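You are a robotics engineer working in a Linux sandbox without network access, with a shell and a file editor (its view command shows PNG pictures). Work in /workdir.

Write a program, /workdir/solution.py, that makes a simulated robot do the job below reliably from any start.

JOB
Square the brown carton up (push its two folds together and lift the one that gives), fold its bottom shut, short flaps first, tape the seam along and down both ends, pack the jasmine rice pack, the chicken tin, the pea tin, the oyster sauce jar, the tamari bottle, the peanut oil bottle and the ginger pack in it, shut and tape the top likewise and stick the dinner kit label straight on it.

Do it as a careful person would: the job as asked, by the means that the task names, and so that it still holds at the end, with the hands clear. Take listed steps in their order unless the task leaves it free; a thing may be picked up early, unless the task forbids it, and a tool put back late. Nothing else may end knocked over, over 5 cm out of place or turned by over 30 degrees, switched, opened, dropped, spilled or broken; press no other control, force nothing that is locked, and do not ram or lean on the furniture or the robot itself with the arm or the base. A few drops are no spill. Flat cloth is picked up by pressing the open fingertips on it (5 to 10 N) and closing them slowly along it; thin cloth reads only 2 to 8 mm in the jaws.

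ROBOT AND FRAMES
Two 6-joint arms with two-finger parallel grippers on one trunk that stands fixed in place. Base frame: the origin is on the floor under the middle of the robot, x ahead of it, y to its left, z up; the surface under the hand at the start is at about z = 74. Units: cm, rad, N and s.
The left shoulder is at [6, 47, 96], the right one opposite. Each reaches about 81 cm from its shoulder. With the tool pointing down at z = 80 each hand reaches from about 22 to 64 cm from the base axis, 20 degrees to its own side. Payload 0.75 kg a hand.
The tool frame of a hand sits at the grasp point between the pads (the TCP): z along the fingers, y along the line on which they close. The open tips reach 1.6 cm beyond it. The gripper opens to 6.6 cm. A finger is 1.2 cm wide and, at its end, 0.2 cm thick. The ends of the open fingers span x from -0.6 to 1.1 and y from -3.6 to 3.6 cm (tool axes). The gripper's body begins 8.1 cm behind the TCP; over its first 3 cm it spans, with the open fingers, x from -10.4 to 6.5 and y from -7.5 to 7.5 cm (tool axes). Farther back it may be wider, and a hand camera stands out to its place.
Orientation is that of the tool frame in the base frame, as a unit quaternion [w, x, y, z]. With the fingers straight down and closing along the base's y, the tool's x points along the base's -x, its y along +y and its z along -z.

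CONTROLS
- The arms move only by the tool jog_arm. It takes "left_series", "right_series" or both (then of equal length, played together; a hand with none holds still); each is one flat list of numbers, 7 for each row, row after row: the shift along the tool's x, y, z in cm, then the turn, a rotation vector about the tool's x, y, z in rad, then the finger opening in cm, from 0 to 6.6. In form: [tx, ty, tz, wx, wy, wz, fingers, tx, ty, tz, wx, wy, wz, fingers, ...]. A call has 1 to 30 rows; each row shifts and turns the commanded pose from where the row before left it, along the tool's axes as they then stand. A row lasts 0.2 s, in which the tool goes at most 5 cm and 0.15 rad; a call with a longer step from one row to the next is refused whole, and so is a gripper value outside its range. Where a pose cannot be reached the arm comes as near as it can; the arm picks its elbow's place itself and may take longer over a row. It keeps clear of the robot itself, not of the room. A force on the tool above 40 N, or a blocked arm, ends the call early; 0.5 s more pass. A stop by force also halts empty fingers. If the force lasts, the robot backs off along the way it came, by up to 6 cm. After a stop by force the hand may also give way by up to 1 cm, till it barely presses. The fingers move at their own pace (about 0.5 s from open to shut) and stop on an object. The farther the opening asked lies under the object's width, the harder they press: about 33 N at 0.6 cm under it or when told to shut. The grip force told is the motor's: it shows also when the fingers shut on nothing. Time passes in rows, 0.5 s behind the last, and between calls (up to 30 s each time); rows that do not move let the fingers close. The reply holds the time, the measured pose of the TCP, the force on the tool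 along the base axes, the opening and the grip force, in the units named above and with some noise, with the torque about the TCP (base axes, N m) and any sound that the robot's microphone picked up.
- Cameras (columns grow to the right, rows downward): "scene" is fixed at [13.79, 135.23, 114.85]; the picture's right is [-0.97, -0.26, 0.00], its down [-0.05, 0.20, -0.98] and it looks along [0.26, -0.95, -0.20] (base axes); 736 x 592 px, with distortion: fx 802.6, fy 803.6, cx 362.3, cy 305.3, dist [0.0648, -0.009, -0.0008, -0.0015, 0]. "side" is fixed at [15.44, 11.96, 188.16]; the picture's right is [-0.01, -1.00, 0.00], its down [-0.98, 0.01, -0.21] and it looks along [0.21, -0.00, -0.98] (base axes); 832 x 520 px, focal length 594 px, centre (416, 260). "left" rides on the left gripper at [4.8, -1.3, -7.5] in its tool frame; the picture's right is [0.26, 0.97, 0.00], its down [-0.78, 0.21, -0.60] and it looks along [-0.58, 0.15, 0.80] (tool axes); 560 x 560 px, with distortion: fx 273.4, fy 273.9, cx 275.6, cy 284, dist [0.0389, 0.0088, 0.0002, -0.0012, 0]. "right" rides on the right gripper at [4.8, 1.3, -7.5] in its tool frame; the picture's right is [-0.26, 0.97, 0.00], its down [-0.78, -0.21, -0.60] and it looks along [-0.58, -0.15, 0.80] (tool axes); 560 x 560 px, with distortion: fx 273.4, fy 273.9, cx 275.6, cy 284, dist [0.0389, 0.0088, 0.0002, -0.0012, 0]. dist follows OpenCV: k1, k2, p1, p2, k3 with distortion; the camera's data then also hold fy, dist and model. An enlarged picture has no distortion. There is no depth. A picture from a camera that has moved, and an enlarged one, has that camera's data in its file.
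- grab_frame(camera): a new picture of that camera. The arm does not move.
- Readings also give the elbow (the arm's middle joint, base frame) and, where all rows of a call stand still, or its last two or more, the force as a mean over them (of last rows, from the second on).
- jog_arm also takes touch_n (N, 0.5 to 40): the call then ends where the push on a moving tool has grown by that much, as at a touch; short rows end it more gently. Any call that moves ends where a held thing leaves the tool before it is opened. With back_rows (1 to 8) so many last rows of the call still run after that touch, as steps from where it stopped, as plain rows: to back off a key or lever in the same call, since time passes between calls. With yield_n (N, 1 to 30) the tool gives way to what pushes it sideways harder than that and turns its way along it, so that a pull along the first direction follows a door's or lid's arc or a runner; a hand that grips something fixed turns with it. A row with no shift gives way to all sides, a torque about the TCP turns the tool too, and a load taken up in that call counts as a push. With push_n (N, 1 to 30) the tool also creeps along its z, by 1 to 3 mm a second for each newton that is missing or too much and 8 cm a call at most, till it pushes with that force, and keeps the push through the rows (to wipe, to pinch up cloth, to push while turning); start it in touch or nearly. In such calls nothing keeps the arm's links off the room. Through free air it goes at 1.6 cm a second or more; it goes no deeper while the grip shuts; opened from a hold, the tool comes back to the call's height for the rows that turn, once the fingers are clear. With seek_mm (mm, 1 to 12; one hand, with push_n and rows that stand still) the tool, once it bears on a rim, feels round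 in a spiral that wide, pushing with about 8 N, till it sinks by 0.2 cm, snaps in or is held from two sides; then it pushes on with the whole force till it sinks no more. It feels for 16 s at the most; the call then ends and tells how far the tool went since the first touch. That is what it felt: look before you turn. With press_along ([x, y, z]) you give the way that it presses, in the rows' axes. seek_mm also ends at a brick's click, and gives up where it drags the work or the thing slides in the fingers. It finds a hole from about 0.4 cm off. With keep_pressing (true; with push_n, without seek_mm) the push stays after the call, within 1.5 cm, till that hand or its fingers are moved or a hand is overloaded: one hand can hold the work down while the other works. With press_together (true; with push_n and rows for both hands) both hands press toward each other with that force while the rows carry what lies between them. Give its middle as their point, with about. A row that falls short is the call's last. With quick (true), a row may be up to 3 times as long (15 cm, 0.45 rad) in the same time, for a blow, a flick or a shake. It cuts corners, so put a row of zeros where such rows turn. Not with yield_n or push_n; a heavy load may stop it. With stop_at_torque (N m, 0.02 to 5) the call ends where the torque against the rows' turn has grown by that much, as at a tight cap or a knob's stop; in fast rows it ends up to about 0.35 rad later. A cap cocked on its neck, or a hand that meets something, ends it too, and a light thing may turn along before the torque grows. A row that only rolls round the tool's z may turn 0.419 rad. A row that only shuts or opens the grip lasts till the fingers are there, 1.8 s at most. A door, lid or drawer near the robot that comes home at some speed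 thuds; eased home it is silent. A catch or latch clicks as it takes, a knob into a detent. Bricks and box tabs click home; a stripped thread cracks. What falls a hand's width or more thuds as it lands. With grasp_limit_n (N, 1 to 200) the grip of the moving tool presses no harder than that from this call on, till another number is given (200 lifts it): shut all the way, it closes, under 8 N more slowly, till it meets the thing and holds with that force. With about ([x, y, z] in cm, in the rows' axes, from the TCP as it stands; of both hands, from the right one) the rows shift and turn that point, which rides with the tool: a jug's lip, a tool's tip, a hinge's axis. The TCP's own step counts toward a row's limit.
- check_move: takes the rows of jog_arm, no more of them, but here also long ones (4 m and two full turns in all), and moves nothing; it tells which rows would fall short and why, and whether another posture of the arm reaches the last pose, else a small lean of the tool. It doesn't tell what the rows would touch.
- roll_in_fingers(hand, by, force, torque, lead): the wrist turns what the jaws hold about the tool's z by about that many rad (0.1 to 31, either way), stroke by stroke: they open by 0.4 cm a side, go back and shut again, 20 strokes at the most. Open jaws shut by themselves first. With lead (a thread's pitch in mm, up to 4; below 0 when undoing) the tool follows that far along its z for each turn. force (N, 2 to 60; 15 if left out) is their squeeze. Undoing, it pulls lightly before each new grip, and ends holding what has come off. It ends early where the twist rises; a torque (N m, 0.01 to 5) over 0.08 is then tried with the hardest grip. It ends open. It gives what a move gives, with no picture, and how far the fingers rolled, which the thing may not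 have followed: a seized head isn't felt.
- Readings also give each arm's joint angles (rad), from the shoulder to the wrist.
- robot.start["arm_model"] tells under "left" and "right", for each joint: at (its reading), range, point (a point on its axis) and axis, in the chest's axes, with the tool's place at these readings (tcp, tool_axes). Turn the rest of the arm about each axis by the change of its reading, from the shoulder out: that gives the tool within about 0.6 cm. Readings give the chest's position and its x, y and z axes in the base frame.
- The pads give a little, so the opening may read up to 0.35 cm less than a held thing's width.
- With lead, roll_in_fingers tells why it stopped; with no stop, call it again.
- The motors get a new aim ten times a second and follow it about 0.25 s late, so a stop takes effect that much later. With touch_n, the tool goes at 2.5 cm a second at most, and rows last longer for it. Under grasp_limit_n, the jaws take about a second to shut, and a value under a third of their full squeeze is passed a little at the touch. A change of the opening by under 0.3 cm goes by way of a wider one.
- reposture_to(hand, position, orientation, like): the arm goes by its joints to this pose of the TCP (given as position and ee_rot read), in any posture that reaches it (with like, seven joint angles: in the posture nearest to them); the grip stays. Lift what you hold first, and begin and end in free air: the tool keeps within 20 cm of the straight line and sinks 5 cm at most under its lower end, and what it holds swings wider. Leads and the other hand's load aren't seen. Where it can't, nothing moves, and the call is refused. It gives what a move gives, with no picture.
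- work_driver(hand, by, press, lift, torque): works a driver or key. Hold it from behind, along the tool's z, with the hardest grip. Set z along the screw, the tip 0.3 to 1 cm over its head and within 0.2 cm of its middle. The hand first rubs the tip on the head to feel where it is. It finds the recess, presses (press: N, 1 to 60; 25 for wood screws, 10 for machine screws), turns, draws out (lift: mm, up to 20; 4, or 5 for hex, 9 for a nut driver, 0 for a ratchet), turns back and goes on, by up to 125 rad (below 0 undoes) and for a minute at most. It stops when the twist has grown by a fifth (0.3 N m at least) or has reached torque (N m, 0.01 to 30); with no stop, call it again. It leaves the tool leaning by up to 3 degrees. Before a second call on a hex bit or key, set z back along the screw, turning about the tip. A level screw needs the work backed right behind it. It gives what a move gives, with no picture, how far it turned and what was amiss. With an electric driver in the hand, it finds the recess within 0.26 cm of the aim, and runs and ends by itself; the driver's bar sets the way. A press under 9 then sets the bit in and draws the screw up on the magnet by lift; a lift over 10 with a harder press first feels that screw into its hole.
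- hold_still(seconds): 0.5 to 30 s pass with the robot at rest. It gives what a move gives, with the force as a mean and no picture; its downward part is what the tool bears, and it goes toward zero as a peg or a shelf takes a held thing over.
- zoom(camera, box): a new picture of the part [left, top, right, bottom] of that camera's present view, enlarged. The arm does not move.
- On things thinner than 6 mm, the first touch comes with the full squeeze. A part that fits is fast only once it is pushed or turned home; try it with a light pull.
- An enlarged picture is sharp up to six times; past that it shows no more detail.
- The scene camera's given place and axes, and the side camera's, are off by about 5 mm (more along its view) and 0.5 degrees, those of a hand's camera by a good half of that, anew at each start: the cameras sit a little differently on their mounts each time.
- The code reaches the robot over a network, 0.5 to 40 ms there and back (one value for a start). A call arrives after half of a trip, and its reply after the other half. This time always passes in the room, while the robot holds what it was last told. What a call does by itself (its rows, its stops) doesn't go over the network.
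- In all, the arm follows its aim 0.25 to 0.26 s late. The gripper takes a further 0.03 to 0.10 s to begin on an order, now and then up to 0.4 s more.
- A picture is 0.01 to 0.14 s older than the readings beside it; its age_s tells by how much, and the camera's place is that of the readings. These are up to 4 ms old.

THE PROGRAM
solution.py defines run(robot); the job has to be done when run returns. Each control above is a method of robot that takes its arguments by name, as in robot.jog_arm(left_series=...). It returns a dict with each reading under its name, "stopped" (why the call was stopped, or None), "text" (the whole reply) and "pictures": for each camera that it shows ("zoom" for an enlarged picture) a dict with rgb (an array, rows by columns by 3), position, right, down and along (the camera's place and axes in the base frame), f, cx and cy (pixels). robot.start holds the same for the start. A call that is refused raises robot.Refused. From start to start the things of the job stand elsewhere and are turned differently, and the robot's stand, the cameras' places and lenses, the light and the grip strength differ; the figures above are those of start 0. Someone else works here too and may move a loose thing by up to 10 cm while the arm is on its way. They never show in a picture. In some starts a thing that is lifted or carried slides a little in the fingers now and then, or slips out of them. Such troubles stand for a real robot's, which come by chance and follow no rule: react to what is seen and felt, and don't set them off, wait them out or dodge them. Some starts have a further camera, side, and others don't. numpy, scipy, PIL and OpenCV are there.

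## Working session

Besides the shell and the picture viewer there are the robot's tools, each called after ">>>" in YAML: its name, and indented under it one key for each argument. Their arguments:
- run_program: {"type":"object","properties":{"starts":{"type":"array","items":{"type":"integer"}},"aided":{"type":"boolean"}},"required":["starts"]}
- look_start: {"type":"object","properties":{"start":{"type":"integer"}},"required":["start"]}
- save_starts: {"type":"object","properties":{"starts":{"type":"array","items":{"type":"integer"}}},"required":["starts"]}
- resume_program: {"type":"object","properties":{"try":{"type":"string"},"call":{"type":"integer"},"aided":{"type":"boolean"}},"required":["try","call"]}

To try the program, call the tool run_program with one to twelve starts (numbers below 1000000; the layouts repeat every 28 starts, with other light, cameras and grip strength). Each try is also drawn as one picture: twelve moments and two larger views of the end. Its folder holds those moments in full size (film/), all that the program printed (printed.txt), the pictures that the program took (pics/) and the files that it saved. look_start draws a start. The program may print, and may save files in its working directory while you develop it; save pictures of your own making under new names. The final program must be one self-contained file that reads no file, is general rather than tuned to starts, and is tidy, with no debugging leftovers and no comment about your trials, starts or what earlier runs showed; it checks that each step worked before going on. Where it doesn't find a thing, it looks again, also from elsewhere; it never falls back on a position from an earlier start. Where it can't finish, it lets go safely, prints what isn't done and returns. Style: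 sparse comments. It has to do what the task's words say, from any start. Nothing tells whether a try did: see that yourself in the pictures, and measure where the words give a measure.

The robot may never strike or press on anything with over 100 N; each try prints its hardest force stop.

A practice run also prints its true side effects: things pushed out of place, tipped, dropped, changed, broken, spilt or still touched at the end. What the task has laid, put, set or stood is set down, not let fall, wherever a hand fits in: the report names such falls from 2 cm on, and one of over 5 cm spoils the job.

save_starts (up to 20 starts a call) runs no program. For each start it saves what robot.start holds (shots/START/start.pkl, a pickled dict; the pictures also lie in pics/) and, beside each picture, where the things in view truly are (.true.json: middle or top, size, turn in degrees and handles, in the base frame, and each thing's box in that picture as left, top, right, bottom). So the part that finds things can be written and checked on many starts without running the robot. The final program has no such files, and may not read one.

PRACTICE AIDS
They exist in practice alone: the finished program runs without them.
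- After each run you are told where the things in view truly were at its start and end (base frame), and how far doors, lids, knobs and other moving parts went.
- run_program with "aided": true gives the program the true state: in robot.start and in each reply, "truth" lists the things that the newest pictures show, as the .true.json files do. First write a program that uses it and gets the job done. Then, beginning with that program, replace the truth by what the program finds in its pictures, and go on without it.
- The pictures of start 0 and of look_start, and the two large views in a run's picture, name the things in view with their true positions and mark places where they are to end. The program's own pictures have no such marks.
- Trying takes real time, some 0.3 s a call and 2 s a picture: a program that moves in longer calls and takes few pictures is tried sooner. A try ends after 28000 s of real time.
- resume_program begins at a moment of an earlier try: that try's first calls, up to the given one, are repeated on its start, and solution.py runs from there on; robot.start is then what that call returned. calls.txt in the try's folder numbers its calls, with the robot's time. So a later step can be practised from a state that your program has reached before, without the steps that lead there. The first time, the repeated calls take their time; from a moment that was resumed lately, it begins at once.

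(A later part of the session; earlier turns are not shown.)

View /workdir/v/a.jpg

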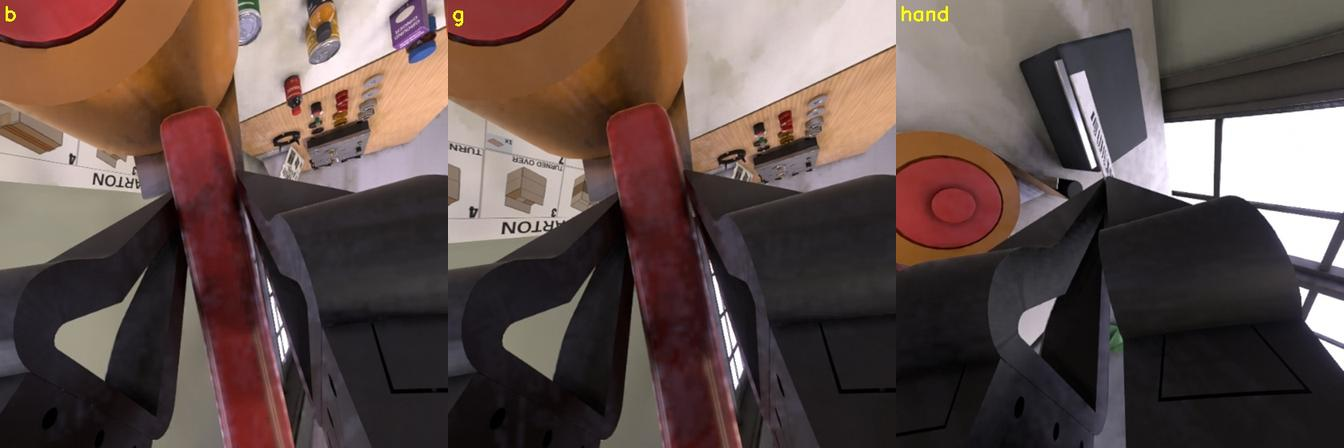

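```bash
cd /workdir; ls; ls src dev; cat src/a_kin.py src/b_shapes.py
```

```text
build.py
data
dev
mont.py
pics
runs
shots
show.sh
solution.py
src
start0
summ.py
v
dev:
__pycache__
a1.py
a2.py
a3.py
a4.py
a5.py
a6.py
bot0.py
cal.pkl
calib.pkl
calposes.py
camera.py
devutil.py
dry.py
g1.py
kin.py
layouts.py
mock.py
motion.py
p1.py
p2.py
p3.py
prog.py
room.py
t1.py
t2.py
t3.py
t4.py
truecam.py
vt.py

src:
a_kin.py
b_shapes.py
d_vision.py
"""Sets up a carton, packs a dinner kit in it, tapes it shut and labels it."""
import itertools

import cv2
import numpy as np
from scipy.optimize import least_squares
from scipy.spatial.transform import Rotation

X, Y, Z = np.eye(3)
TABLE = 74.0
OPEN = 6.6
SIDES = ('left', 'right')


class Trouble(Exception):
    pass


# ---- Geometry ----

def vec(*values):
    return np.array(values, float)


def norm(v):
    return np.linalg.norm(v, axis=-1)


def unit(v):
    v = np.asarray(v, float)
    return v / (norm(v)[..., None] + 1e-12)


def sin(degrees):
    return np.sin(np.radians(degrees))


def cos(degrees):
    return np.cos(np.radians(degrees))


def wrap(angle, period=2 * np.pi):
    return (angle + period / 2) % period - period / 2


def bearing(v):
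    return np.degrees(np.arctan2(v[1], v[0]))


def rot(v):
    return cv2.Rodrigues(np.array(v, float))[0]


def rotvec(R):
    return Rotation.from_matrix(R).as_rotvec()


def pose(p, R=np.eye(3)):
    T = np.eye(4)
    T[:3, :3], T[:3, 3] = R, p
    return T


def shift(x, y, z):
    return pose((x, y, z))


def turn(axis, degrees):
    return pose(0, rot(unit(axis) * np.radians(degrees)))


def spot(x, y, z, yaw):
    return shift(x, y, z) @ turn(Z, yaw)


def inv(T):
    return pose(-T[:3, :3].T @ T[:3, 3], T[:3, :3].T)


def apply(T, points):
    return np.asarray(points, float) @ T[:3, :3].T + T[:3, 3]


def blend(A, B, t):
    return pose(A[:3, 3] + t * (B[:3, 3] - A[:3, 3]), A[:3, :3] @ rot(t * rotvec(A[:3, :3].T @ B[:3, :3])))


def apart(A, B):
    """The distance and the angle between two poses."""
    return norm(A[:3, 3] - B[:3, 3]), np.arccos(np.clip(((A[:3, :3] * B[:3, :3]).sum() - 1) / 2, -1, 1))


def aim(z, x):
    z = unit(z)
    x = unit(x - z * np.dot(x, z))
    return np.column_stack([x, np.cross(z, x), z])


def lean(degrees, toward):
    return unit(toward) * sin(degrees) - Z * cos(degrees)


def tip(point, along, camera):
    """The tool pose with the fingertips at a point and the hand's camera on a given side."""
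    return pose(point, aim(along, camera)) @ shift(-0.25, 0, -1.6)


# ---- Kinematics ----

SHOULDER = {'left': vec(6, 47, 96), 'right': vec(6, -47, 96)}
UPPER, KINK, FORE, HAND = 30.58, 0.196, 30.0, 19.98
LOW = vec(-3.05, -1.81, 0.25, -3.05, -1.83, -3.05)
HIGH = vec(3.05, 1.22, 3.10, 3.05, 2.19, 3.05)


def chain(side, q):
    """The tool pose, and a point on each joint's axis with its direction."""
    R0 = rot(Z * q[0])
    elbow = SHOULDER[side] + R0 @ rot(Y * (q[1] + KINK))[:, 2] * UPPER
    R2 = R0 @ rot(Y * (q[1] + q[2]))
    wrist = elbow + R2[:, 2] * FORE
    R3 = R2 @ rot(Z * q[3])
    R = R3 @ rot(Y * q[4]) @ rot(Z * q[5])
    points = np.array([SHOULDER[side], SHOULDER[side], elbow, wrist, wrist, wrist])
    axes = np.array([Z, R0[:, 1], R0[:, 1], R2[:, 2], R3[:, 1], R[:, 2]])
    return pose(wrist + R[:, 2] * HAND, R), points, axes


def jacobian(side, q):
    T, points, axes = chain(side, q)
    return np.vstack([np.cross(axes, T[:3, 3] - points).T, axes.T])


def stretch(side, T):
    return norm(T[:3, 3] - T[:3, 2] * HAND - SHOULDER[side])


def postures(side, T):
    """Both wrist postures for a tool pose; none when it is out of reach."""
    w = T[:3, 3] - T[:3, 2] * HAND - SHOULDER[side]
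    d = norm(w)
    if not 12 < d < UPPER + FORE - 0.3:
        return []
    bend = np.arccos((d * d - UPPER ** 2 - FORE ** 2) / (2 * UPPER * FORE))
    q0 = np.arctan2(w[1], w[0])
    q1 = np.arccos(w[2] / d) - np.arctan2(FORE * np.sin(bend), UPPER + FORE * np.cos(bend)) - KINK
    q2 = bend + KINK
    W = (rot(Z * q0) @ rot(Y * (q1 + q2))).T @ T[:3, :3]
    q3, q4, q5 = np.arctan2(W[1, 2], W[0, 2]), np.arccos(np.clip(W[2, 2], -1, 1)), np.arctan2(W[2, 1], -W[2, 0])
    return [vec(q0, q1, q2, q3, q4, q5), vec(q0, q1, q2, wrap(q3 + np.pi), -q4, wrap(q5 + np.pi))]


def weight_torques(side, q):
    T, points, axes = chain(side, q)
    masses = ((0.8, 0.35 * points[1] + 0.65 * points[2], 2), (0.75, 0.4 * points[2] + 0.6 * points[3], 3),
              (1.0, points[3] + 9 * T[:3, 2], 6))
    torque = np.zeros(6)
    for mass, centre, n in masses:
        arm = centre - points[:n]
        torque[:n] += 0.0981 * mass * (arm[:, 0] * axes[:n, 1] - arm[:, 1] * axes[:n, 0])
    return torque


def ease(q):
    return min((q - LOW).min(), (HIGH - q).min())
# ---- Shapes ----

class Part:
    """A box between two corners in a frame, or the upright cylinder in that box."""

    def __init__(self, frame, low, high, colour=None, curved=False):
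        low, high = vec(*low), vec(*high)
        self.frame = frame @ pose((low + high) / 2)
        self.half = np.abs(high - low) / 2
        self.colour, self.curved = colour, curved

    def place(self, local):
        return apply(self.frame, local * self.half)

    def edges(self, eye, step):
        """Points along the edges and outlines, and their directions, scaled to the half sizes."""
        def along(axis):
            count = int(round(2 * self.half[axis] / step))
            return np.outer((np.arange(count) + 0.5) / max(count, 1) * 2 - 1, np.eye(3)[axis])

        if self.curved:
            a = np.linspace(0, 360, int(max(10, 6 * self.half[0] / step)), endpoint=False)
            ring = np.column_stack([cos(a), sin(a), 0 * a])
            side = unit(np.cross(Z, apply(inv(self.frame), eye)))
            lines = [(ring + s * Z, np.cross(Z, ring)) for s in (-1, 1)] + [(along(2) + s * side, Z) for s in (-1, 1)]
        else:
            lines = [(along(k) + np.roll((0, s, t), k), np.eye(3)[k]) for k in range(3) for s in (-1, 1) for t in (-1, 1)]
        return np.vstack([p for p, _ in lines]), np.vstack([np.broadcast_to(d, p.shape) for p, d in lines])

    def depths(self, eye, rays):
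        """How far along each ray it meets the part."""
        o, d = apply(inv(self.frame), eye) / self.half, rays @ self.frame[:3, :3] / self.half + 1e-9
        near, far = (-np.sign(d) - o) / d, (np.sign(d) - o) / d
        if self.curved:
            a, b, c = ((u * v)[..., :2].sum(-1) for u, v in ((d, d), (d, o), (o, o)))
            square = b * b - a * (c - 1)
            root = np.sign(square) * np.sqrt(np.abs(square))
            near[:, 0], far[:, 0] = (-b - root) / a, (-b + root) / a
        near, far = near.max(1), far.min(1)
        return np.where((near < far) & (near > 0), near, np.inf)


def drum(frame, radius, bottom, top, colour):
    return Part(frame, (-radius, -radius, bottom), (radius, radius, top), colour, True)


def cast(parts, eye, rays):
    """The index of the part that each ray meets first (-1 for none), and how far along."""
    depths = np.array([np.full(len(rays), 1e6)] + [part.depths(eye, rays) for part in parts])
    return depths.argmin(0) - 1, depths.min(0)


def clearance(these, those):
    """A lower bound of the distance between two sets of parts."""
    A, a = np.array([p.frame for p in these]), np.array([p.half for p in these])
    B, b = np.array([p.frame for p in those]), np.array([p.half for p in those])
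    i, j = np.nonzero(norm(A[:, None, :3, 3] - B[:, :3, 3]) - norm(a)[:, None] - norm(b) < 10)
    if not len(i):
        return 10.0
    u, v = A[i, :3, :3].swapaxes(1, 2), B[j, :3, :3].swapaxes(1, 2)
    between = (A[i, :3, 3] - B[j, :3, 3])[:, None]
    mixed = np.cross(u[:, :, None], v[:, None]).reshape(-1, 9, 3)
    axes = unit(np.concatenate([u, v, mixed, between, between * (1, 1, 0)], 1) + 1e-6)
    gaps = np.abs((axes * between).sum(-1))
    for own, half, curved in ((u, a[i], [these[k].curved for k in i]), (v, b[j], [those[k].curved for k in j])):
        spans = np.abs(axes @ own.swapaxes(1, 2)) * half[:, None]
        gaps -= spans[..., 2] + np.where(np.array(curved)[:, None], norm(spans[..., :2]), spans[..., :2].sum(-1))
    return min(10.0, gaps.max(1).min())


def hand_parts(T, gap):
    slices = ((-0.6, 1, 0.6, 1.6, 0), (-1.2, 1.5, 1.4, 0, -2), (-2, 2.1, 2.2, -2, -4), (-2.8, 2.8, 2.5, -4, -7.7))
    fingers = [Part(T, (back, s * gap / 2, top), (front, s * (gap / 2 + thick), bottom))
               for s in (-1, 1) for back, front, thick, top, bottom in slices]
    return fingers + [Part(T, (-3.6, -7.5, -7.7), (3, 7.5, -10.6)), Part(T, (3, -3.5, -7.6), (7.5, 3.5, -12)),
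                      Part(T, (-10.9, -2.5, -10.6), (3.5, 2.5, -14.6)), drum(T, 4, -23, -10.6, None)]


def arm_parts(side, q, gap):
    T, points, axes = chain(side, q)
    return hand_parts(T, gap) + [drum(pose(a, aim(b - a, axes[1])), 4, -4, 33, None) for a, b in (points[1:3], points[2:4])]


FURNITURE = [Part(np.eye(4), (-30, -70, 60), (18.7, 70, 84)), Part(np.eye(4), (20, -90, 60), (120, 90, TABLE))]

FAR, LEFT, NEAR, RIGHT = range(4)
BOARD = 0.32


class Carton:
    """The frame lies in the middle of the walls, x along the long ones, z toward the upper flaps."""

    def __init__(self, frame, corner=90.0, upper=(0, 0, 0, 0), lower=0.0):
        self.frame, self.corner, self.upper, self.lower = frame, corner, vec(*upper), lower

    @staticmethod
    def lying(x, y, yaw, corner=2.0):
        middle = pose((0, -8 * cos(corner), BOARD + 8 * sin(corner)), np.column_stack([Y, -Z, -X]))
        return Carton(spot(x, y, TABLE, yaw) @ middle, corner)

    @property
    def top(self):
        return self.frame @ shift(0, 0, 5.6)

    def wall(self, k):
        """The middle of a wall, x pointing out."""
        short = spot(11, 0, 0, self.corner - 90)
        long = spot(8 * cos(self.corner), 8 * sin(self.corner), 0, 90)
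        return self.frame @ turn(Z, 180 * (k // 2)) @ (long if k % 2 else short) @ shift(BOARD / 2, 0, 0)

    def flap(self, k, angle, end=1):
        """The middle of a flap's crease, z along the flap when it is folded in by the angle."""
        return self.wall(k) @ turn(X, 90 - 90 * end) @ shift(0, 0, 5.6 if k % 2 else 5.25) @ turn(Y, -angle)

    def parts(self):
        parts, t = [], BOARD / 2
        for k in range(4):
            w, h = (11, 5.6) if k % 2 else (8, 5.25)
            parts.append(Part(self.wall(k), (-t, -w, -h), (t, w, h), 'brown'))
            for frame in (self.flap(k, self.upper[k]), self.flap(k, self.lower, -1)):
                parts.append(Part(frame, (-t, 0.3 - w, 0), (t, w - 0.3, 7.97), 'brown'))
        return parts


def pack_shape(length, width, height, colour):
    return lambda T: [Part(T, (-length / 2, -width / 2, 0), (length / 2, width / 2, height), colour)]


def round_shape(*bands):
    """Bands of (radius, top, colour) from the foot up."""
    bottoms = [0] + [top for _, top, _ in bands]
    return lambda T: [drum(T, radius, bottom, top, colour) for bottom, (radius, top, colour) in zip(bottoms, bands)]


def gun_shape(T):
    roll = T @ shift(4.15, 1.1, 0)
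    return [drum(roll, 5.25, 0.5, 5.2, 'amber'), drum(roll, 3.6, 5.2, 5.3, 'red'),
            Part(T, (-15.35, -2.7, 1.6), (-2, -0.7, 4.2), 'red'), drum(T @ shift(14.1, -5, 0), 1.25, 0.3, 5.5, 'black')]


def label_shape(T):
    return [Part(T, (-5.7, -3.8, -0.02), (2.5, 3.8, 0.02), 'white'), Part(T, (2.5, -3.8, -0.02), (5.7, 3.8, 0.02), 'red')]


def feeder_shape(T):
    return label_shape(T @ shift(0, 0, 7.5)) + [Part(T, (-3.5, -5.8, 0), (8, 5.8, 7.2), 'black')]


class Thing:
    """Something loose, with its frame on the table."""

    def __init__(self, name, shape):
        self.name, self.shape, self.frame = name, shape, None

    def parts(self):
        return [] if self.frame is None else self.shape(self.frame)


SHAPES = {
    'jasmine rice pack': pack_shape(5.6, 4, 8.8, 'rust'),
    'chicken tin': round_shape((2.7, 5.75, 'yellow'), (2.7, 6, 'metal')),
    'pea tin': round_shape((2.7, 7.15, 'green'), (2.7, 7.4, 'metal')),
    'oyster sauce jar': round_shape((2.3, 3.8, 'blue'), (2.1, 5.1, 'sauce'), (2, 6.6, 'blue')),
    'tamari bottle': round_shape((2, 4.9, 'red'), (1.9, 6, 'sauce'), (1, 7.4, 'sauce'), (1.1, 9, 'red')),
    'peanut oil bottle': round_shape((1.8, 4.3, 'black'), (1.7, 5.3, 'amber'), (1, 6.4, 'amber'), (1.1, 8, 'black')),
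    'ginger pack': pack_shape(4.4, 3, 6, 'purple'),
    'red tape gun': gun_shape,
    'dinner kit label': feeder_shape}
```

```bash
cd /workdir; cat src/d_vision.py; cat dev/motion.py
```

```text
# ---- Pictures ----

MOUNT = {'left': pose((4.8, -1.3, -7.5), aim(vec(-0.577, 0.153, 0.802), vec(0.257, 0.966, 0))),
         'right': pose((4.8, 1.3, -7.5), aim(vec(-0.577, -0.153, 0.802), vec(-0.257, 0.966, 0)))}

# Ranges of hue, saturation and brightness, the last relative to the table's.
ANY = (-360, 360)
COLOURS = {'brown': ((22, 39), (0.25, 0.62), (0.25, 2.5)), 'amber': ((22, 34), (0.48, 1), (0.3, 2.5)),
           'yellow': ((36, 48), (0.45, 1), (0.3, 2.5)), 'rust': ((8, 18), (0.42, 1), (0.3, 2.5)),
           'red': ((-14, 7), (0.35, 1), (0.3, 2.5)), 'green': ((90, 150), (0.25, 1), (0.2, 2.5)),
           'blue': ((205, 232), (0.38, 1), (0.3, 2.5)), 'purple': ((260, 305), (0.25, 1), (0.25, 2.5)),
           'black': (ANY, (0, 0.35), (0.01, 0.38)), 'sauce': (ANY, (0, 0.7), (0.01, 0.42)),
           'metal': (ANY, (0, 0.22), (0.35, 9)), 'white': (ANY, (0, 0.18), (0.7, 9))}


def nudge(six):
    return pose(six[:3], rot(np.radians(six[3:])))


def match(hsv, colour):
    """How well each pixel fits a colour, from 0 to 1."""
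    (h0, h1), (s0, s1), (v0, v1) = COLOURS[colour]
    h, s, v = np.moveaxis(hsv, -1, 0)
    hue = ((h1 - h0) / 2 - np.abs(wrap(h - (h0 + h1) / 2, 360))) / 4
    light = np.minimum(np.log((v + 1e-3) / v0), np.log(v1 / (v + 1e-3))) / 0.4
    return np.clip(1 + np.minimum(np.minimum(hue, light), np.minimum(s - s0, s1 - s) / 0.1), 0, 1)


class Picture:
    def __init__(self, data, arm, hiding=()):
        self.rgb = np.ascontiguousarray(data['rgb'])
        self.focal, self.centre = vec(data['f'], data.get('fy') or data['f']), vec(data['cx'], data['cy'])
        self.dist = np.zeros(5) if data.get('dist') is None else vec(*data['dist'])
        self.arm, self.reading, self.hiding = arm, arm.reading, list(hiding)
        self.place = self.placed(arm.errors)
        self.clear = self.beside_fingers(arm.gap)
        pixels = self.rgb[::6, ::6][self.clear[::6, ::6] > 0].astype(np.float32) + 1
        plain = pixels[pixels.min(1) / pixels.max(1) >= min(0.78, np.quantile(pixels.min(1) / pixels.max(1), 0.9))]
        order = np.argsort(plain.sum(1))
        self.white = plain[order[len(order) // 2:len(order) * 9 // 10]].mean(0)

    def placed(self, errors):
        return chain(self.arm.side, self.reading + self.arm.offset(self.reading, errors))[0] @ MOUNT[self.arm.side] @ nudge(errors[12:])

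    def beside_fingers(self, gap):
        clear = np.zeros(self.rgb.shape[:2], np.uint8)
        clear[2:-2, 2:-2] = 1
        finger = [(x, gap / 2 + y, z) for xs, thick, z in (((-0.5, 1), 0.3, 1.7), ((-2.2, 2.2), 2.5, -3.9), ((-2.8, 2.8), 2.5, -7))
                  for x in xs for y in (0, thick)]
        for s in (-1, 1):
            outline = self.project(np.array(finger) * (1, s, 1), MOUNT[self.arm.side])
            cv2.fillConvexPoly(clear, cv2.convexHull(outline.astype(np.int32)), 0)
            cv2.polylines(clear, [cv2.convexHull(outline.astype(np.int32))], True, 0, int(self.focal[0] / 12))
        return clear

    def project(self, points, place=None):
        c = apply(inv(self.place if place is None else place), points)
        depth = np.maximum(c[..., 2], 1e-3)
        x, y = np.clip(c[..., 0] / depth, -9, 9), np.clip(c[..., 1] / depth, -9, 9)
        k1, k2, p1, p2, _ = self.dist
        r = np.minimum(x * x + y * y, 2.5)
        gain = 1 + k1 * r + k2 * r * r
        bent = [x * gain + 2 * p1 * x * y + p2 * (r + 2 * x * x), y * gain + p1 * (r + 2 * y * y) + 2 * p2 * x * y]
        return np.stack(bent, -1) * self.focal + self.centre

    def rays(self, pixels):
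        K = np.array([[self.focal[0], 0, self.centre[0]], [0, self.focal[1], self.centre[1]], [0, 0, 1]])
        flat = cv2.undistortPoints(np.array(pixels, float).reshape(-1, 1, 2), K, self.dist)[:, 0]
        return unit(np.column_stack([flat, np.ones(len(flat))]) @ self.place[:3, :3].T)

    def pick(self, image, pixels):
        u, v = np.moveaxis(np.clip(np.rint(pixels).astype(int), 0, np.array(image.shape[1::-1]) - 1), -1, 0)
        return image[v, u]

    def hsv(self, colours):
        colours = np.asarray(colours, np.float32) / self.white
        return cv2.cvtColor(colours.reshape(-1, 1, 3), cv2.COLOR_RGB2HSV).reshape(colours.shape)

    def shows(self, colour):
        return match(self.hsv(cv2.blur(self.rgb, (2, 2))[::2, ::2]), colour)

    def sees(self, points, parts=()):
        """Which points lie in the picture with nothing in front of them."""
        eye = self.place[:3, 3]
        depth = cast(self.hiding + list(parts), eye, unit(points - eye))[1]
        return (self.pick(self.clear, self.project(points)) > 0) & (depth > norm(points - eye) - 0.2)


class Outline:
    """The visible edges of some parts in a picture, and how edge-like the picture is across each."""

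    def __init__(self, picture, parts, reach):
        self.picture = picture
        eye = picture.place[:3, 3]
        edges = [part.edges(eye, 1.5 if part.colour == 'brown' else 0.7) for part in parts]
        self.owner = np.concatenate([np.full(len(points), k) for k, (points, _) in enumerate(edges)])
        self.local, ahead = (np.vstack(a) for a in zip(*edges))
        points = self.points(parts)
        pixels = picture.project(points)
        along = unit(picture.project(self.points(parts, 0.01 * ahead)) - pixels)
        normal = along[:, ::-1] * (1, -1)
        behind = [cast(parts, eye, picture.rays(pixels + s * normal)) for s in (-2.5, 2.5)]
        flip = behind[0][1] > behind[1][1]
        normal[flip] *= -1
        colours = np.array([part.colour for part in parts] + [''])
        inner, outer = (colours[np.where(flip, behind[1 - k][0], behind[k][0])] for k in (0, 1))
        crease = (inner == outer) & (np.abs(behind[0][1] - behind[1][1]) < 2)
        keep = picture.sees(points + 0.15 * unit(eye - points), parts) & (inner != '') & ~crease
        self.owner, self.local, self.pixels, self.normal = self.owner[keep], self.local[keep], pixels[keep], normal[keep]
        self.steps = np.arange(-reach - 3, reach + 3.1, 0.5)
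        self.peaks = self.edginess(along[keep], inner[keep], (inner != outer)[keep]) if keep.any() else np.zeros((0, len(self.steps)))

    def points(self, parts, offset=0):
        frames, halves = np.array([p.frame for p in parts])[self.owner], np.array([p.half for p in parts])[self.owner]
        return np.einsum('nij,nj->ni', frames[:, :3, :3], (self.local + offset) * halves) + frames[:, :3, 3]

    def moved(self, parts, place=None):
        return ((self.picture.project(self.points(parts), place) - self.pixels) * self.normal).sum(1)

    def edginess(self, along, inner, distinct):
        picture = self.picture
        grid = self.pixels[:, None] + self.steps[:, None] * self.normal[:, None]
        rgb = np.mean([cv2.remap(picture.rgb, (grid + t * along[:, None]).astype(np.float32), None, cv2.INTER_LINEAR)
                       for t in (-1.5, 0, 1.5)], 0)
        rgb = cv2.GaussianBlur(rgb, (7, 1), 1.4)
        before, after = np.roll(rgb, 5, 1), np.roll(rgb, -5, 1)
        slope = (np.roll(rgb, -2, 1) - np.roll(rgb, 2, 1)) / picture.white
        strength = norm(slope - 0.6 * slope.mean(-1, keepdims=True))
        peaks = (strength > np.roll(strength, 1, 1)) & (strength >= np.roll(strength, -1, 1))
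        peaks = peaks * np.tanh(strength / (0.01 + 0.04 * ((before + after) / picture.white).mean(-1))) ** 2
        for colour in set(inner):
            rows = inner == colour
            peaks[rows] *= match(picture.hsv(before[rows]), colour)
            peaks[rows] *= 1 - 0.7 * distinct[rows, None] * match(picture.hsv(after[rows]), colour)
        peaks[:, :5] = peaks[:, -5:] = 0
        return peaks * picture.pick(picture.clear, grid)


def fit(pictures, build, guess, spread, blurs=(8, 3, 1.2), placing=None):
    """Adjusts the values that build a shape until its edges lie on those in the pictures.

    Returns the values, the share of edge points that found an edge, and how many there were.
    """
    guess, spread = vec(*guess), vec(*spread)
    scaled = np.zeros(len(guess))
    for blur, finer in zip(blurs, blurs[1:] + blurs[-1:]):
        values = guess + scaled * spread
        if placing:
            for picture in pictures:
                picture.place = placing(picture, values)
        outlines = [Outline(picture, build(values), round(2.5 * blur)) for picture in pictures]
        peaks, steps = np.vstack([o.peaks for o in outlines]), outlines[0].steps
        slopes = []
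        for other in values + 0.01 * np.diag(spread):
            parts = build(other)
            slopes.append(np.concatenate([o.moved(parts, placing and placing(o.picture, other)) for o in outlines]))
        J, change = 100 * np.array(slopes).T, np.zeros(len(guess))
        for width in np.geomspace(blur, finer, 10):
            pull = peaks * np.exp(-0.5 * ((steps - (J @ change)[:, None]) / width) ** 2)
            total = pull.sum(1)
            weighted = J.T * total / (total + 0.3) / (2 * width) ** 2
            change = np.linalg.solve(weighted @ J + np.eye(len(guess)), weighted @ (pull @ steps / (total + 1e-9)) - scaled)
        scaled += change
    return guess + scaled * spread, np.minimum(2 * total, 1).sum() / (len(total) + 5), len(total)


def likeness(pictures, parts, frames, count=150):
    """For each frame, how far the parts' colours fill their outline there and not its surroundings."""
    rng = np.random.default_rng(0)
    share = np.array([np.sort(part.half + 0.5)[1:].prod() for part in parts])
    chosen = [parts[k] for k in rng.choice(len(parts), count, p=share / share.sum())]
    cloud = np.array([apply(part.frame, rng.uniform(-1, 1, 3) * (1.2 * part.half + 0.8)) for part in chosen])
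    frames = np.array(frames)
    points = (cloud @ frames[:, :3, :3].swapaxes(1, 2) + frames[:, None, :3, 3]).reshape(-1, 3)
    colours = np.array([part.colour for part in parts] + [''])
    sums = np.zeros((4, len(points)))
    for picture in pictures:
        pixels = picture.project(points)
        seen = np.flatnonzero(picture.pick(picture.clear, pixels))
        if len(seen):
            eyes = np.einsum('fi,fij->fj', picture.place[:3, 3] - frames[:, :3, 3], frames[:, :3, :3])[seen // count]
            expected = colours[cast(parts, eyes, unit(cloud[seen % count] - eyes))[0]]
            hsv = picture.hsv(picture.pick(picture.rgb, pixels[seen]))
            fits = {colour: match(hsv, colour) for colour in set(colours) - {'', 'metal', 'white'}}
            sums[:, seen] += [sum(fits[c] * (expected == c) for c in fits), sum(expected == c for c in fits),
                              np.max(list(fits.values()), 0) * (expected == ''), expected == '']
    good, inside, stray, outside = sums.reshape(4, -1, count).sum(2)
    return good / (inside + count / 10) - (stray + count / 30) / (outside + count / 10) * 0.7


def table_grid(step):
    return np.array([(x, y, TABLE) for x in np.arange(18, 84, step) for y in np.arange(-66, 66, step)])


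def colour_map(pictures, points, colours, width=1):
    """The share of pixels in any of the colours around each point, as a mean over the pictures."""
    total, count = 0, 0.2
    for picture in pictures:
        pixels = picture.project(points)
        seen = picture.pick(picture.clear, pixels)
        size = max(1, round(width * picture.focal[0] / 80))
        image = cv2.blur(np.max([picture.shows(colour) for colour in colours], 0), (size, size))
        total, count = total + seen * picture.pick(image, pixels / 2), count + seen
    return total / count


def best_views(pictures, point, count=5):
    """The nearest pictures that show a point and what lies around it."""
    around = point + 3 * np.vstack([np.eye(3), -np.eye(3)])
    rated = [(p.sees(around).mean() ** 2 / norm(p.place[:3, 3] - point), p) for p in pictures]
    return [p for _, p in sorted(rated, key=lambda r: -r[0])[:count]]


def refine(pictures, shape, frame, blurs=(6, 2.5, 1.2)):
    """Fits a shape that lies on the table near a frame; returns its frame and how well it fits."""
    values, support, _ = fit(pictures, lambda v: shape(frame @ spot(v[0], v[1], 0, v[2])), (0, 0, 0), (1.5, 1.5, 15), blurs)
    frame = frame @ spot(values[0], values[1], 0, values[2])
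    return frame, support * max(0, likeness(pictures, shape(np.eye(4)), [frame], 400)[0])


def search(pictures, shape, yaws, allowed=lambda points: True):
    """Looks for a shape all over the table; returns its best frame and how well it fits."""
    parts = shape(np.eye(4))
    main = max(parts, key=lambda part: part.half.prod())
    size = main.half[:2].min()
    grid = table_grid(max(1, size / 4))
    colours = {part.colour for part in parts} - {'metal', 'white', 'sauce'}
    hint = np.prod([colour_map(pictures, grid + Z * main.frame[2, 3], [c], 2.5 * size) for c in colours], 0) * allowed(grid)
    cells = grid[np.argsort(-hint)[:min(300, 1200 // len(yaws))]]
    frames = [spot(*cell, yaw) @ pose(-main.frame[:3, 3] * (1, 1, 0)) for cell in cells for yaw in yaws]
    scores = likeness(pictures, parts, frames, 80)
    results = []
    while len(results) < 3:
        frame = frames[scores.argmax()]
        results.append(refine(best_views(pictures, apply(frame, main.frame[:3, 3])), shape, frame))
        scores[[d < 3 and a < 0.4 for d, a in (apart(frame, other) for other in frames)]] = -9
    return max(results, key=lambda r: r[1])
from kin import *

DROOP = vec(0, 2.7, 2.0, 5.0, 4.0, 0) / 1000
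DRAG = vec(4, 16, 10, 5, 6, 5) / 1000
GIVE = vec(5, 8, 6, 40, 40, 55) / 1000
OPEN = 6.6


class Trouble(Exception):
    pass


class Arm:
    """Keeps the commanded joints and the measured errors of one arm."""

    weight, weight_at = 0.0, np.zeros(3)

    def __init__(self, side, reply):
        self.side = side
        self.sign = 1 if side == 'left' else -1
        self.errors = np.zeros(18)
        self.grip = OPEN
        self.read(reply)
        self.resync()

    def read(self, reply):
        self.reading = joints(reply, self.side)
        self.gap = reply[self.side + '_finger_gap']
        self.force = np.array(reply[self.side + '_contact_force'])

    def offset(self, q):
        return np.radians(self.errors[:6] + self.errors[6:12] * weight_torques(self.side, q))

    def support(self, q):
        """What the command needs on top of a posture to bear the arm and its load."""
        up = Z * self.weight / 100
        load = jacobian(self.side, q).T @ np.r_[up, np.cross(chain(self.side, q)[0][:3, :3] @ self.weight_at, up)]
        return GIVE * load - DROOP * weight_torques(self.side, q)

    def resync(self):
        self.sent = chain(self.side, self.reading + self.support(self.reading))[0]
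        self.q = self.reading + self.offset(self.reading)
        self.drag = np.zeros(6)
        self.trim = np.zeros(6)

    @property
    def goal(self):
        return chain(self.side, self.q)[0]

    @property
    def at(self):
        return chain(self.side, self.reading + self.offset(self.reading))[0]

    @property
    def lag(self):
        return self.at[:3, 3] - self.goal[:3, 3]

    def solve(self, T, like=None):
        like = self.q if like is None else like
        options = [q for q in postures(self.side, T) if ease(q - self.offset(q)) > 0]
        if not options:
            raise Trouble(f'the {self.side} hand cannot reach {T[:3, 3].round()}')
        return min(options, key=lambda q: np.abs(q - like).sum())

    def relaxed(self, T):
        """The posture for a pose that leaves the wrist the most room to turn."""
        return self.solve(T, np.zeros(6))

    def trace(self, way, q):
        """The joint track along a list of poses; None where it jumps or leaves the reach."""
        track = [q]
        for A, B in zip(way, way[1:]):
            D = inv(A) @ B
            count = int(max(np.linalg.norm(D[:3, 3]) / 4, np.linalg.norm(rotvec(D[:3, :3])) / 0.2)) + 1
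            for t in np.arange(1, count + 1) / count:
                options = postures(self.side, blend(A, B, t))
                q = min(options, key=lambda p: np.abs(p - q).sum(), default=None)
                if q is None or np.abs(q - track[-1]).max() > 0.8:
                    return None
                track.append(q)
        return track

    def entry(self, way):
        """The posture from which a list of poses can be followed, with its room to the joints' ends."""
        tracks = [self.trace(way, q) for q in postures(self.side, way[0])]
        rated = [(min(ease(q - self.offset(q)) for q in track), track[0]) for track in tracks if track]
        return max(rated, key=lambda r: r[0], default=(-1, None))

    def row(self, q):
        self.drag = np.clip(self.drag + (q - self.q) / 0.008, -1, 1)
        self.trim = self.trim * np.exp(-np.linalg.norm(q - self.q) / 0.5)
        self.q = q
        T = chain(self.side, q - self.offset(q) + self.support(q) + DRAG * self.drag + self.trim)[0]
        step = inv(self.sent) @ T
        shift, spin = step[:3, 3], rotvec(step[:3, :3])
        shift, spin = shift / max(1, np.linalg.norm(shift) / 4.99), spin / max(1, np.linalg.norm(spin) / 0.149)
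        self.sent = self.sent @ pose(shift, rot(spin))
        return [float(v) for v in (*shift, *spin, self.grip)]


class Hands:
    def __init__(self, robot):
        self.robot = robot
        self.arms = {side: Arm(side, robot.start) for side in SIDES}
        self.left, self.right = self.arms['left'], self.arms['right']
        self.reply = robot.start

    def note(self, reply):
        self.reply = reply
        for arm in self.arms.values():
            arm.read(reply)

    def play(self, tracks, **options):
        """Sends joint tracks of equal length; returns why it stopped early, or None."""
        count = len(next(iter(tracks.values())))
        for first in range(0, count, 30):
            series = {side + '_series': [v for q in track[first:first + 30] for v in self.arms[side].row(q)]
                      for side, track in tracks.items()}
            self.note(self.robot.jog_arm(**series, **options))
            why = self.reply['stopped'] or next((key for key in self.reply if 'out of reach' in key), None)
            if why:
                for side in tracks:
                    self.arms[side].resync()
                return why
        return None

    def move(self, left=None, right=None, speed=18.0, **options):
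        """Moves one or both hands straight through a pose or a list of poses."""
        ways = {side: [self.arms[side].goal] + (way if isinstance(way, list) else [way])
                for side, way in (('left', left), ('right', right)) if way is not None}
        legs = max(len(way) for way in ways.values()) - 1
        ways = {side: way + way[-1:] * (legs + 1 - len(way)) for side, way in ways.items()}
        steps = [[inv(way[k]) @ way[k + 1] for way in ways.values()] for k in range(legs)]
        spin = min(0.12, 0.02 * speed)
        clock = np.cumsum([0] + [max(max(np.linalg.norm(D[:3, 3]) / (0.2 * speed),
                                         np.linalg.norm(rotvec(D[:3, :3])) / spin, 1e-3) for D in step) for step in steps])
        rows = int(np.ceil(clock[-1]))
        tracks = {}
        for side, way in ways.items():
            q, tracks[side] = self.arms[side].q, []
            for s in np.interp(np.arange(1, rows + 1) * clock[-1] / rows, clock, np.arange(legs + 1)):
                k = min(int(s), legs - 1)
                q = self.arms[side].solve(blend(way[k], way[k + 1], s - k), q)
                tracks[side].append(q)
        return self.play(tracks, **options)

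    def swing(self, left=None, right=None):
        """Moves through free air by the joints."""
        ends = {side: q if q.ndim == 1 else self.arms[side].relaxed(q)
                for side, q in (('left', left), ('right', right)) if q is not None}
        rows = 1
        for side, q in ends.items():
            way = [chain(side, p)[0] for p in np.linspace(self.arms[side].q, q, 21)]
            for A, B in zip(way, way[1:]):
                D = inv(A) @ B
                rows = max(rows, 20 * np.linalg.norm(D[:3, 3]) / 4.2, 20 * np.linalg.norm(rotvec(D[:3, :3])) / 0.13)
            rows = max(rows, np.abs(q - self.arms[side].q).max() / 0.2)
        return self.play({side: np.linspace(self.arms[side].q, q, int(rows) + 2)[1:] for side, q in ends.items()})

    def settle(self, *sides, within=0.1, tries=5):
        """Trims the command until the hands read where they were sent."""
        for _ in range(tries):
            arms = [self.arms[side] for side in sides]
            arms = [arm for arm in arms if np.linalg.norm(arm.lag) > within]
            if not arms:
                return
            for arm in arms:
                arm.trim = np.clip(arm.trim + 0.8 * (arm.q - arm.reading - arm.offset(arm.reading)), -0.04, 0.04)
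            self.play({arm.side: [arm.q] for arm in arms})

    def grip(self, left=None, right=None, **options):
        tracks = {}
        for side, gap in (('left', left), ('right', right)):
            if gap is not None:
                self.arms[side].grip = gap
                tracks[side] = [self.arms[side].q]
        return self.play(tracks, **options)
```

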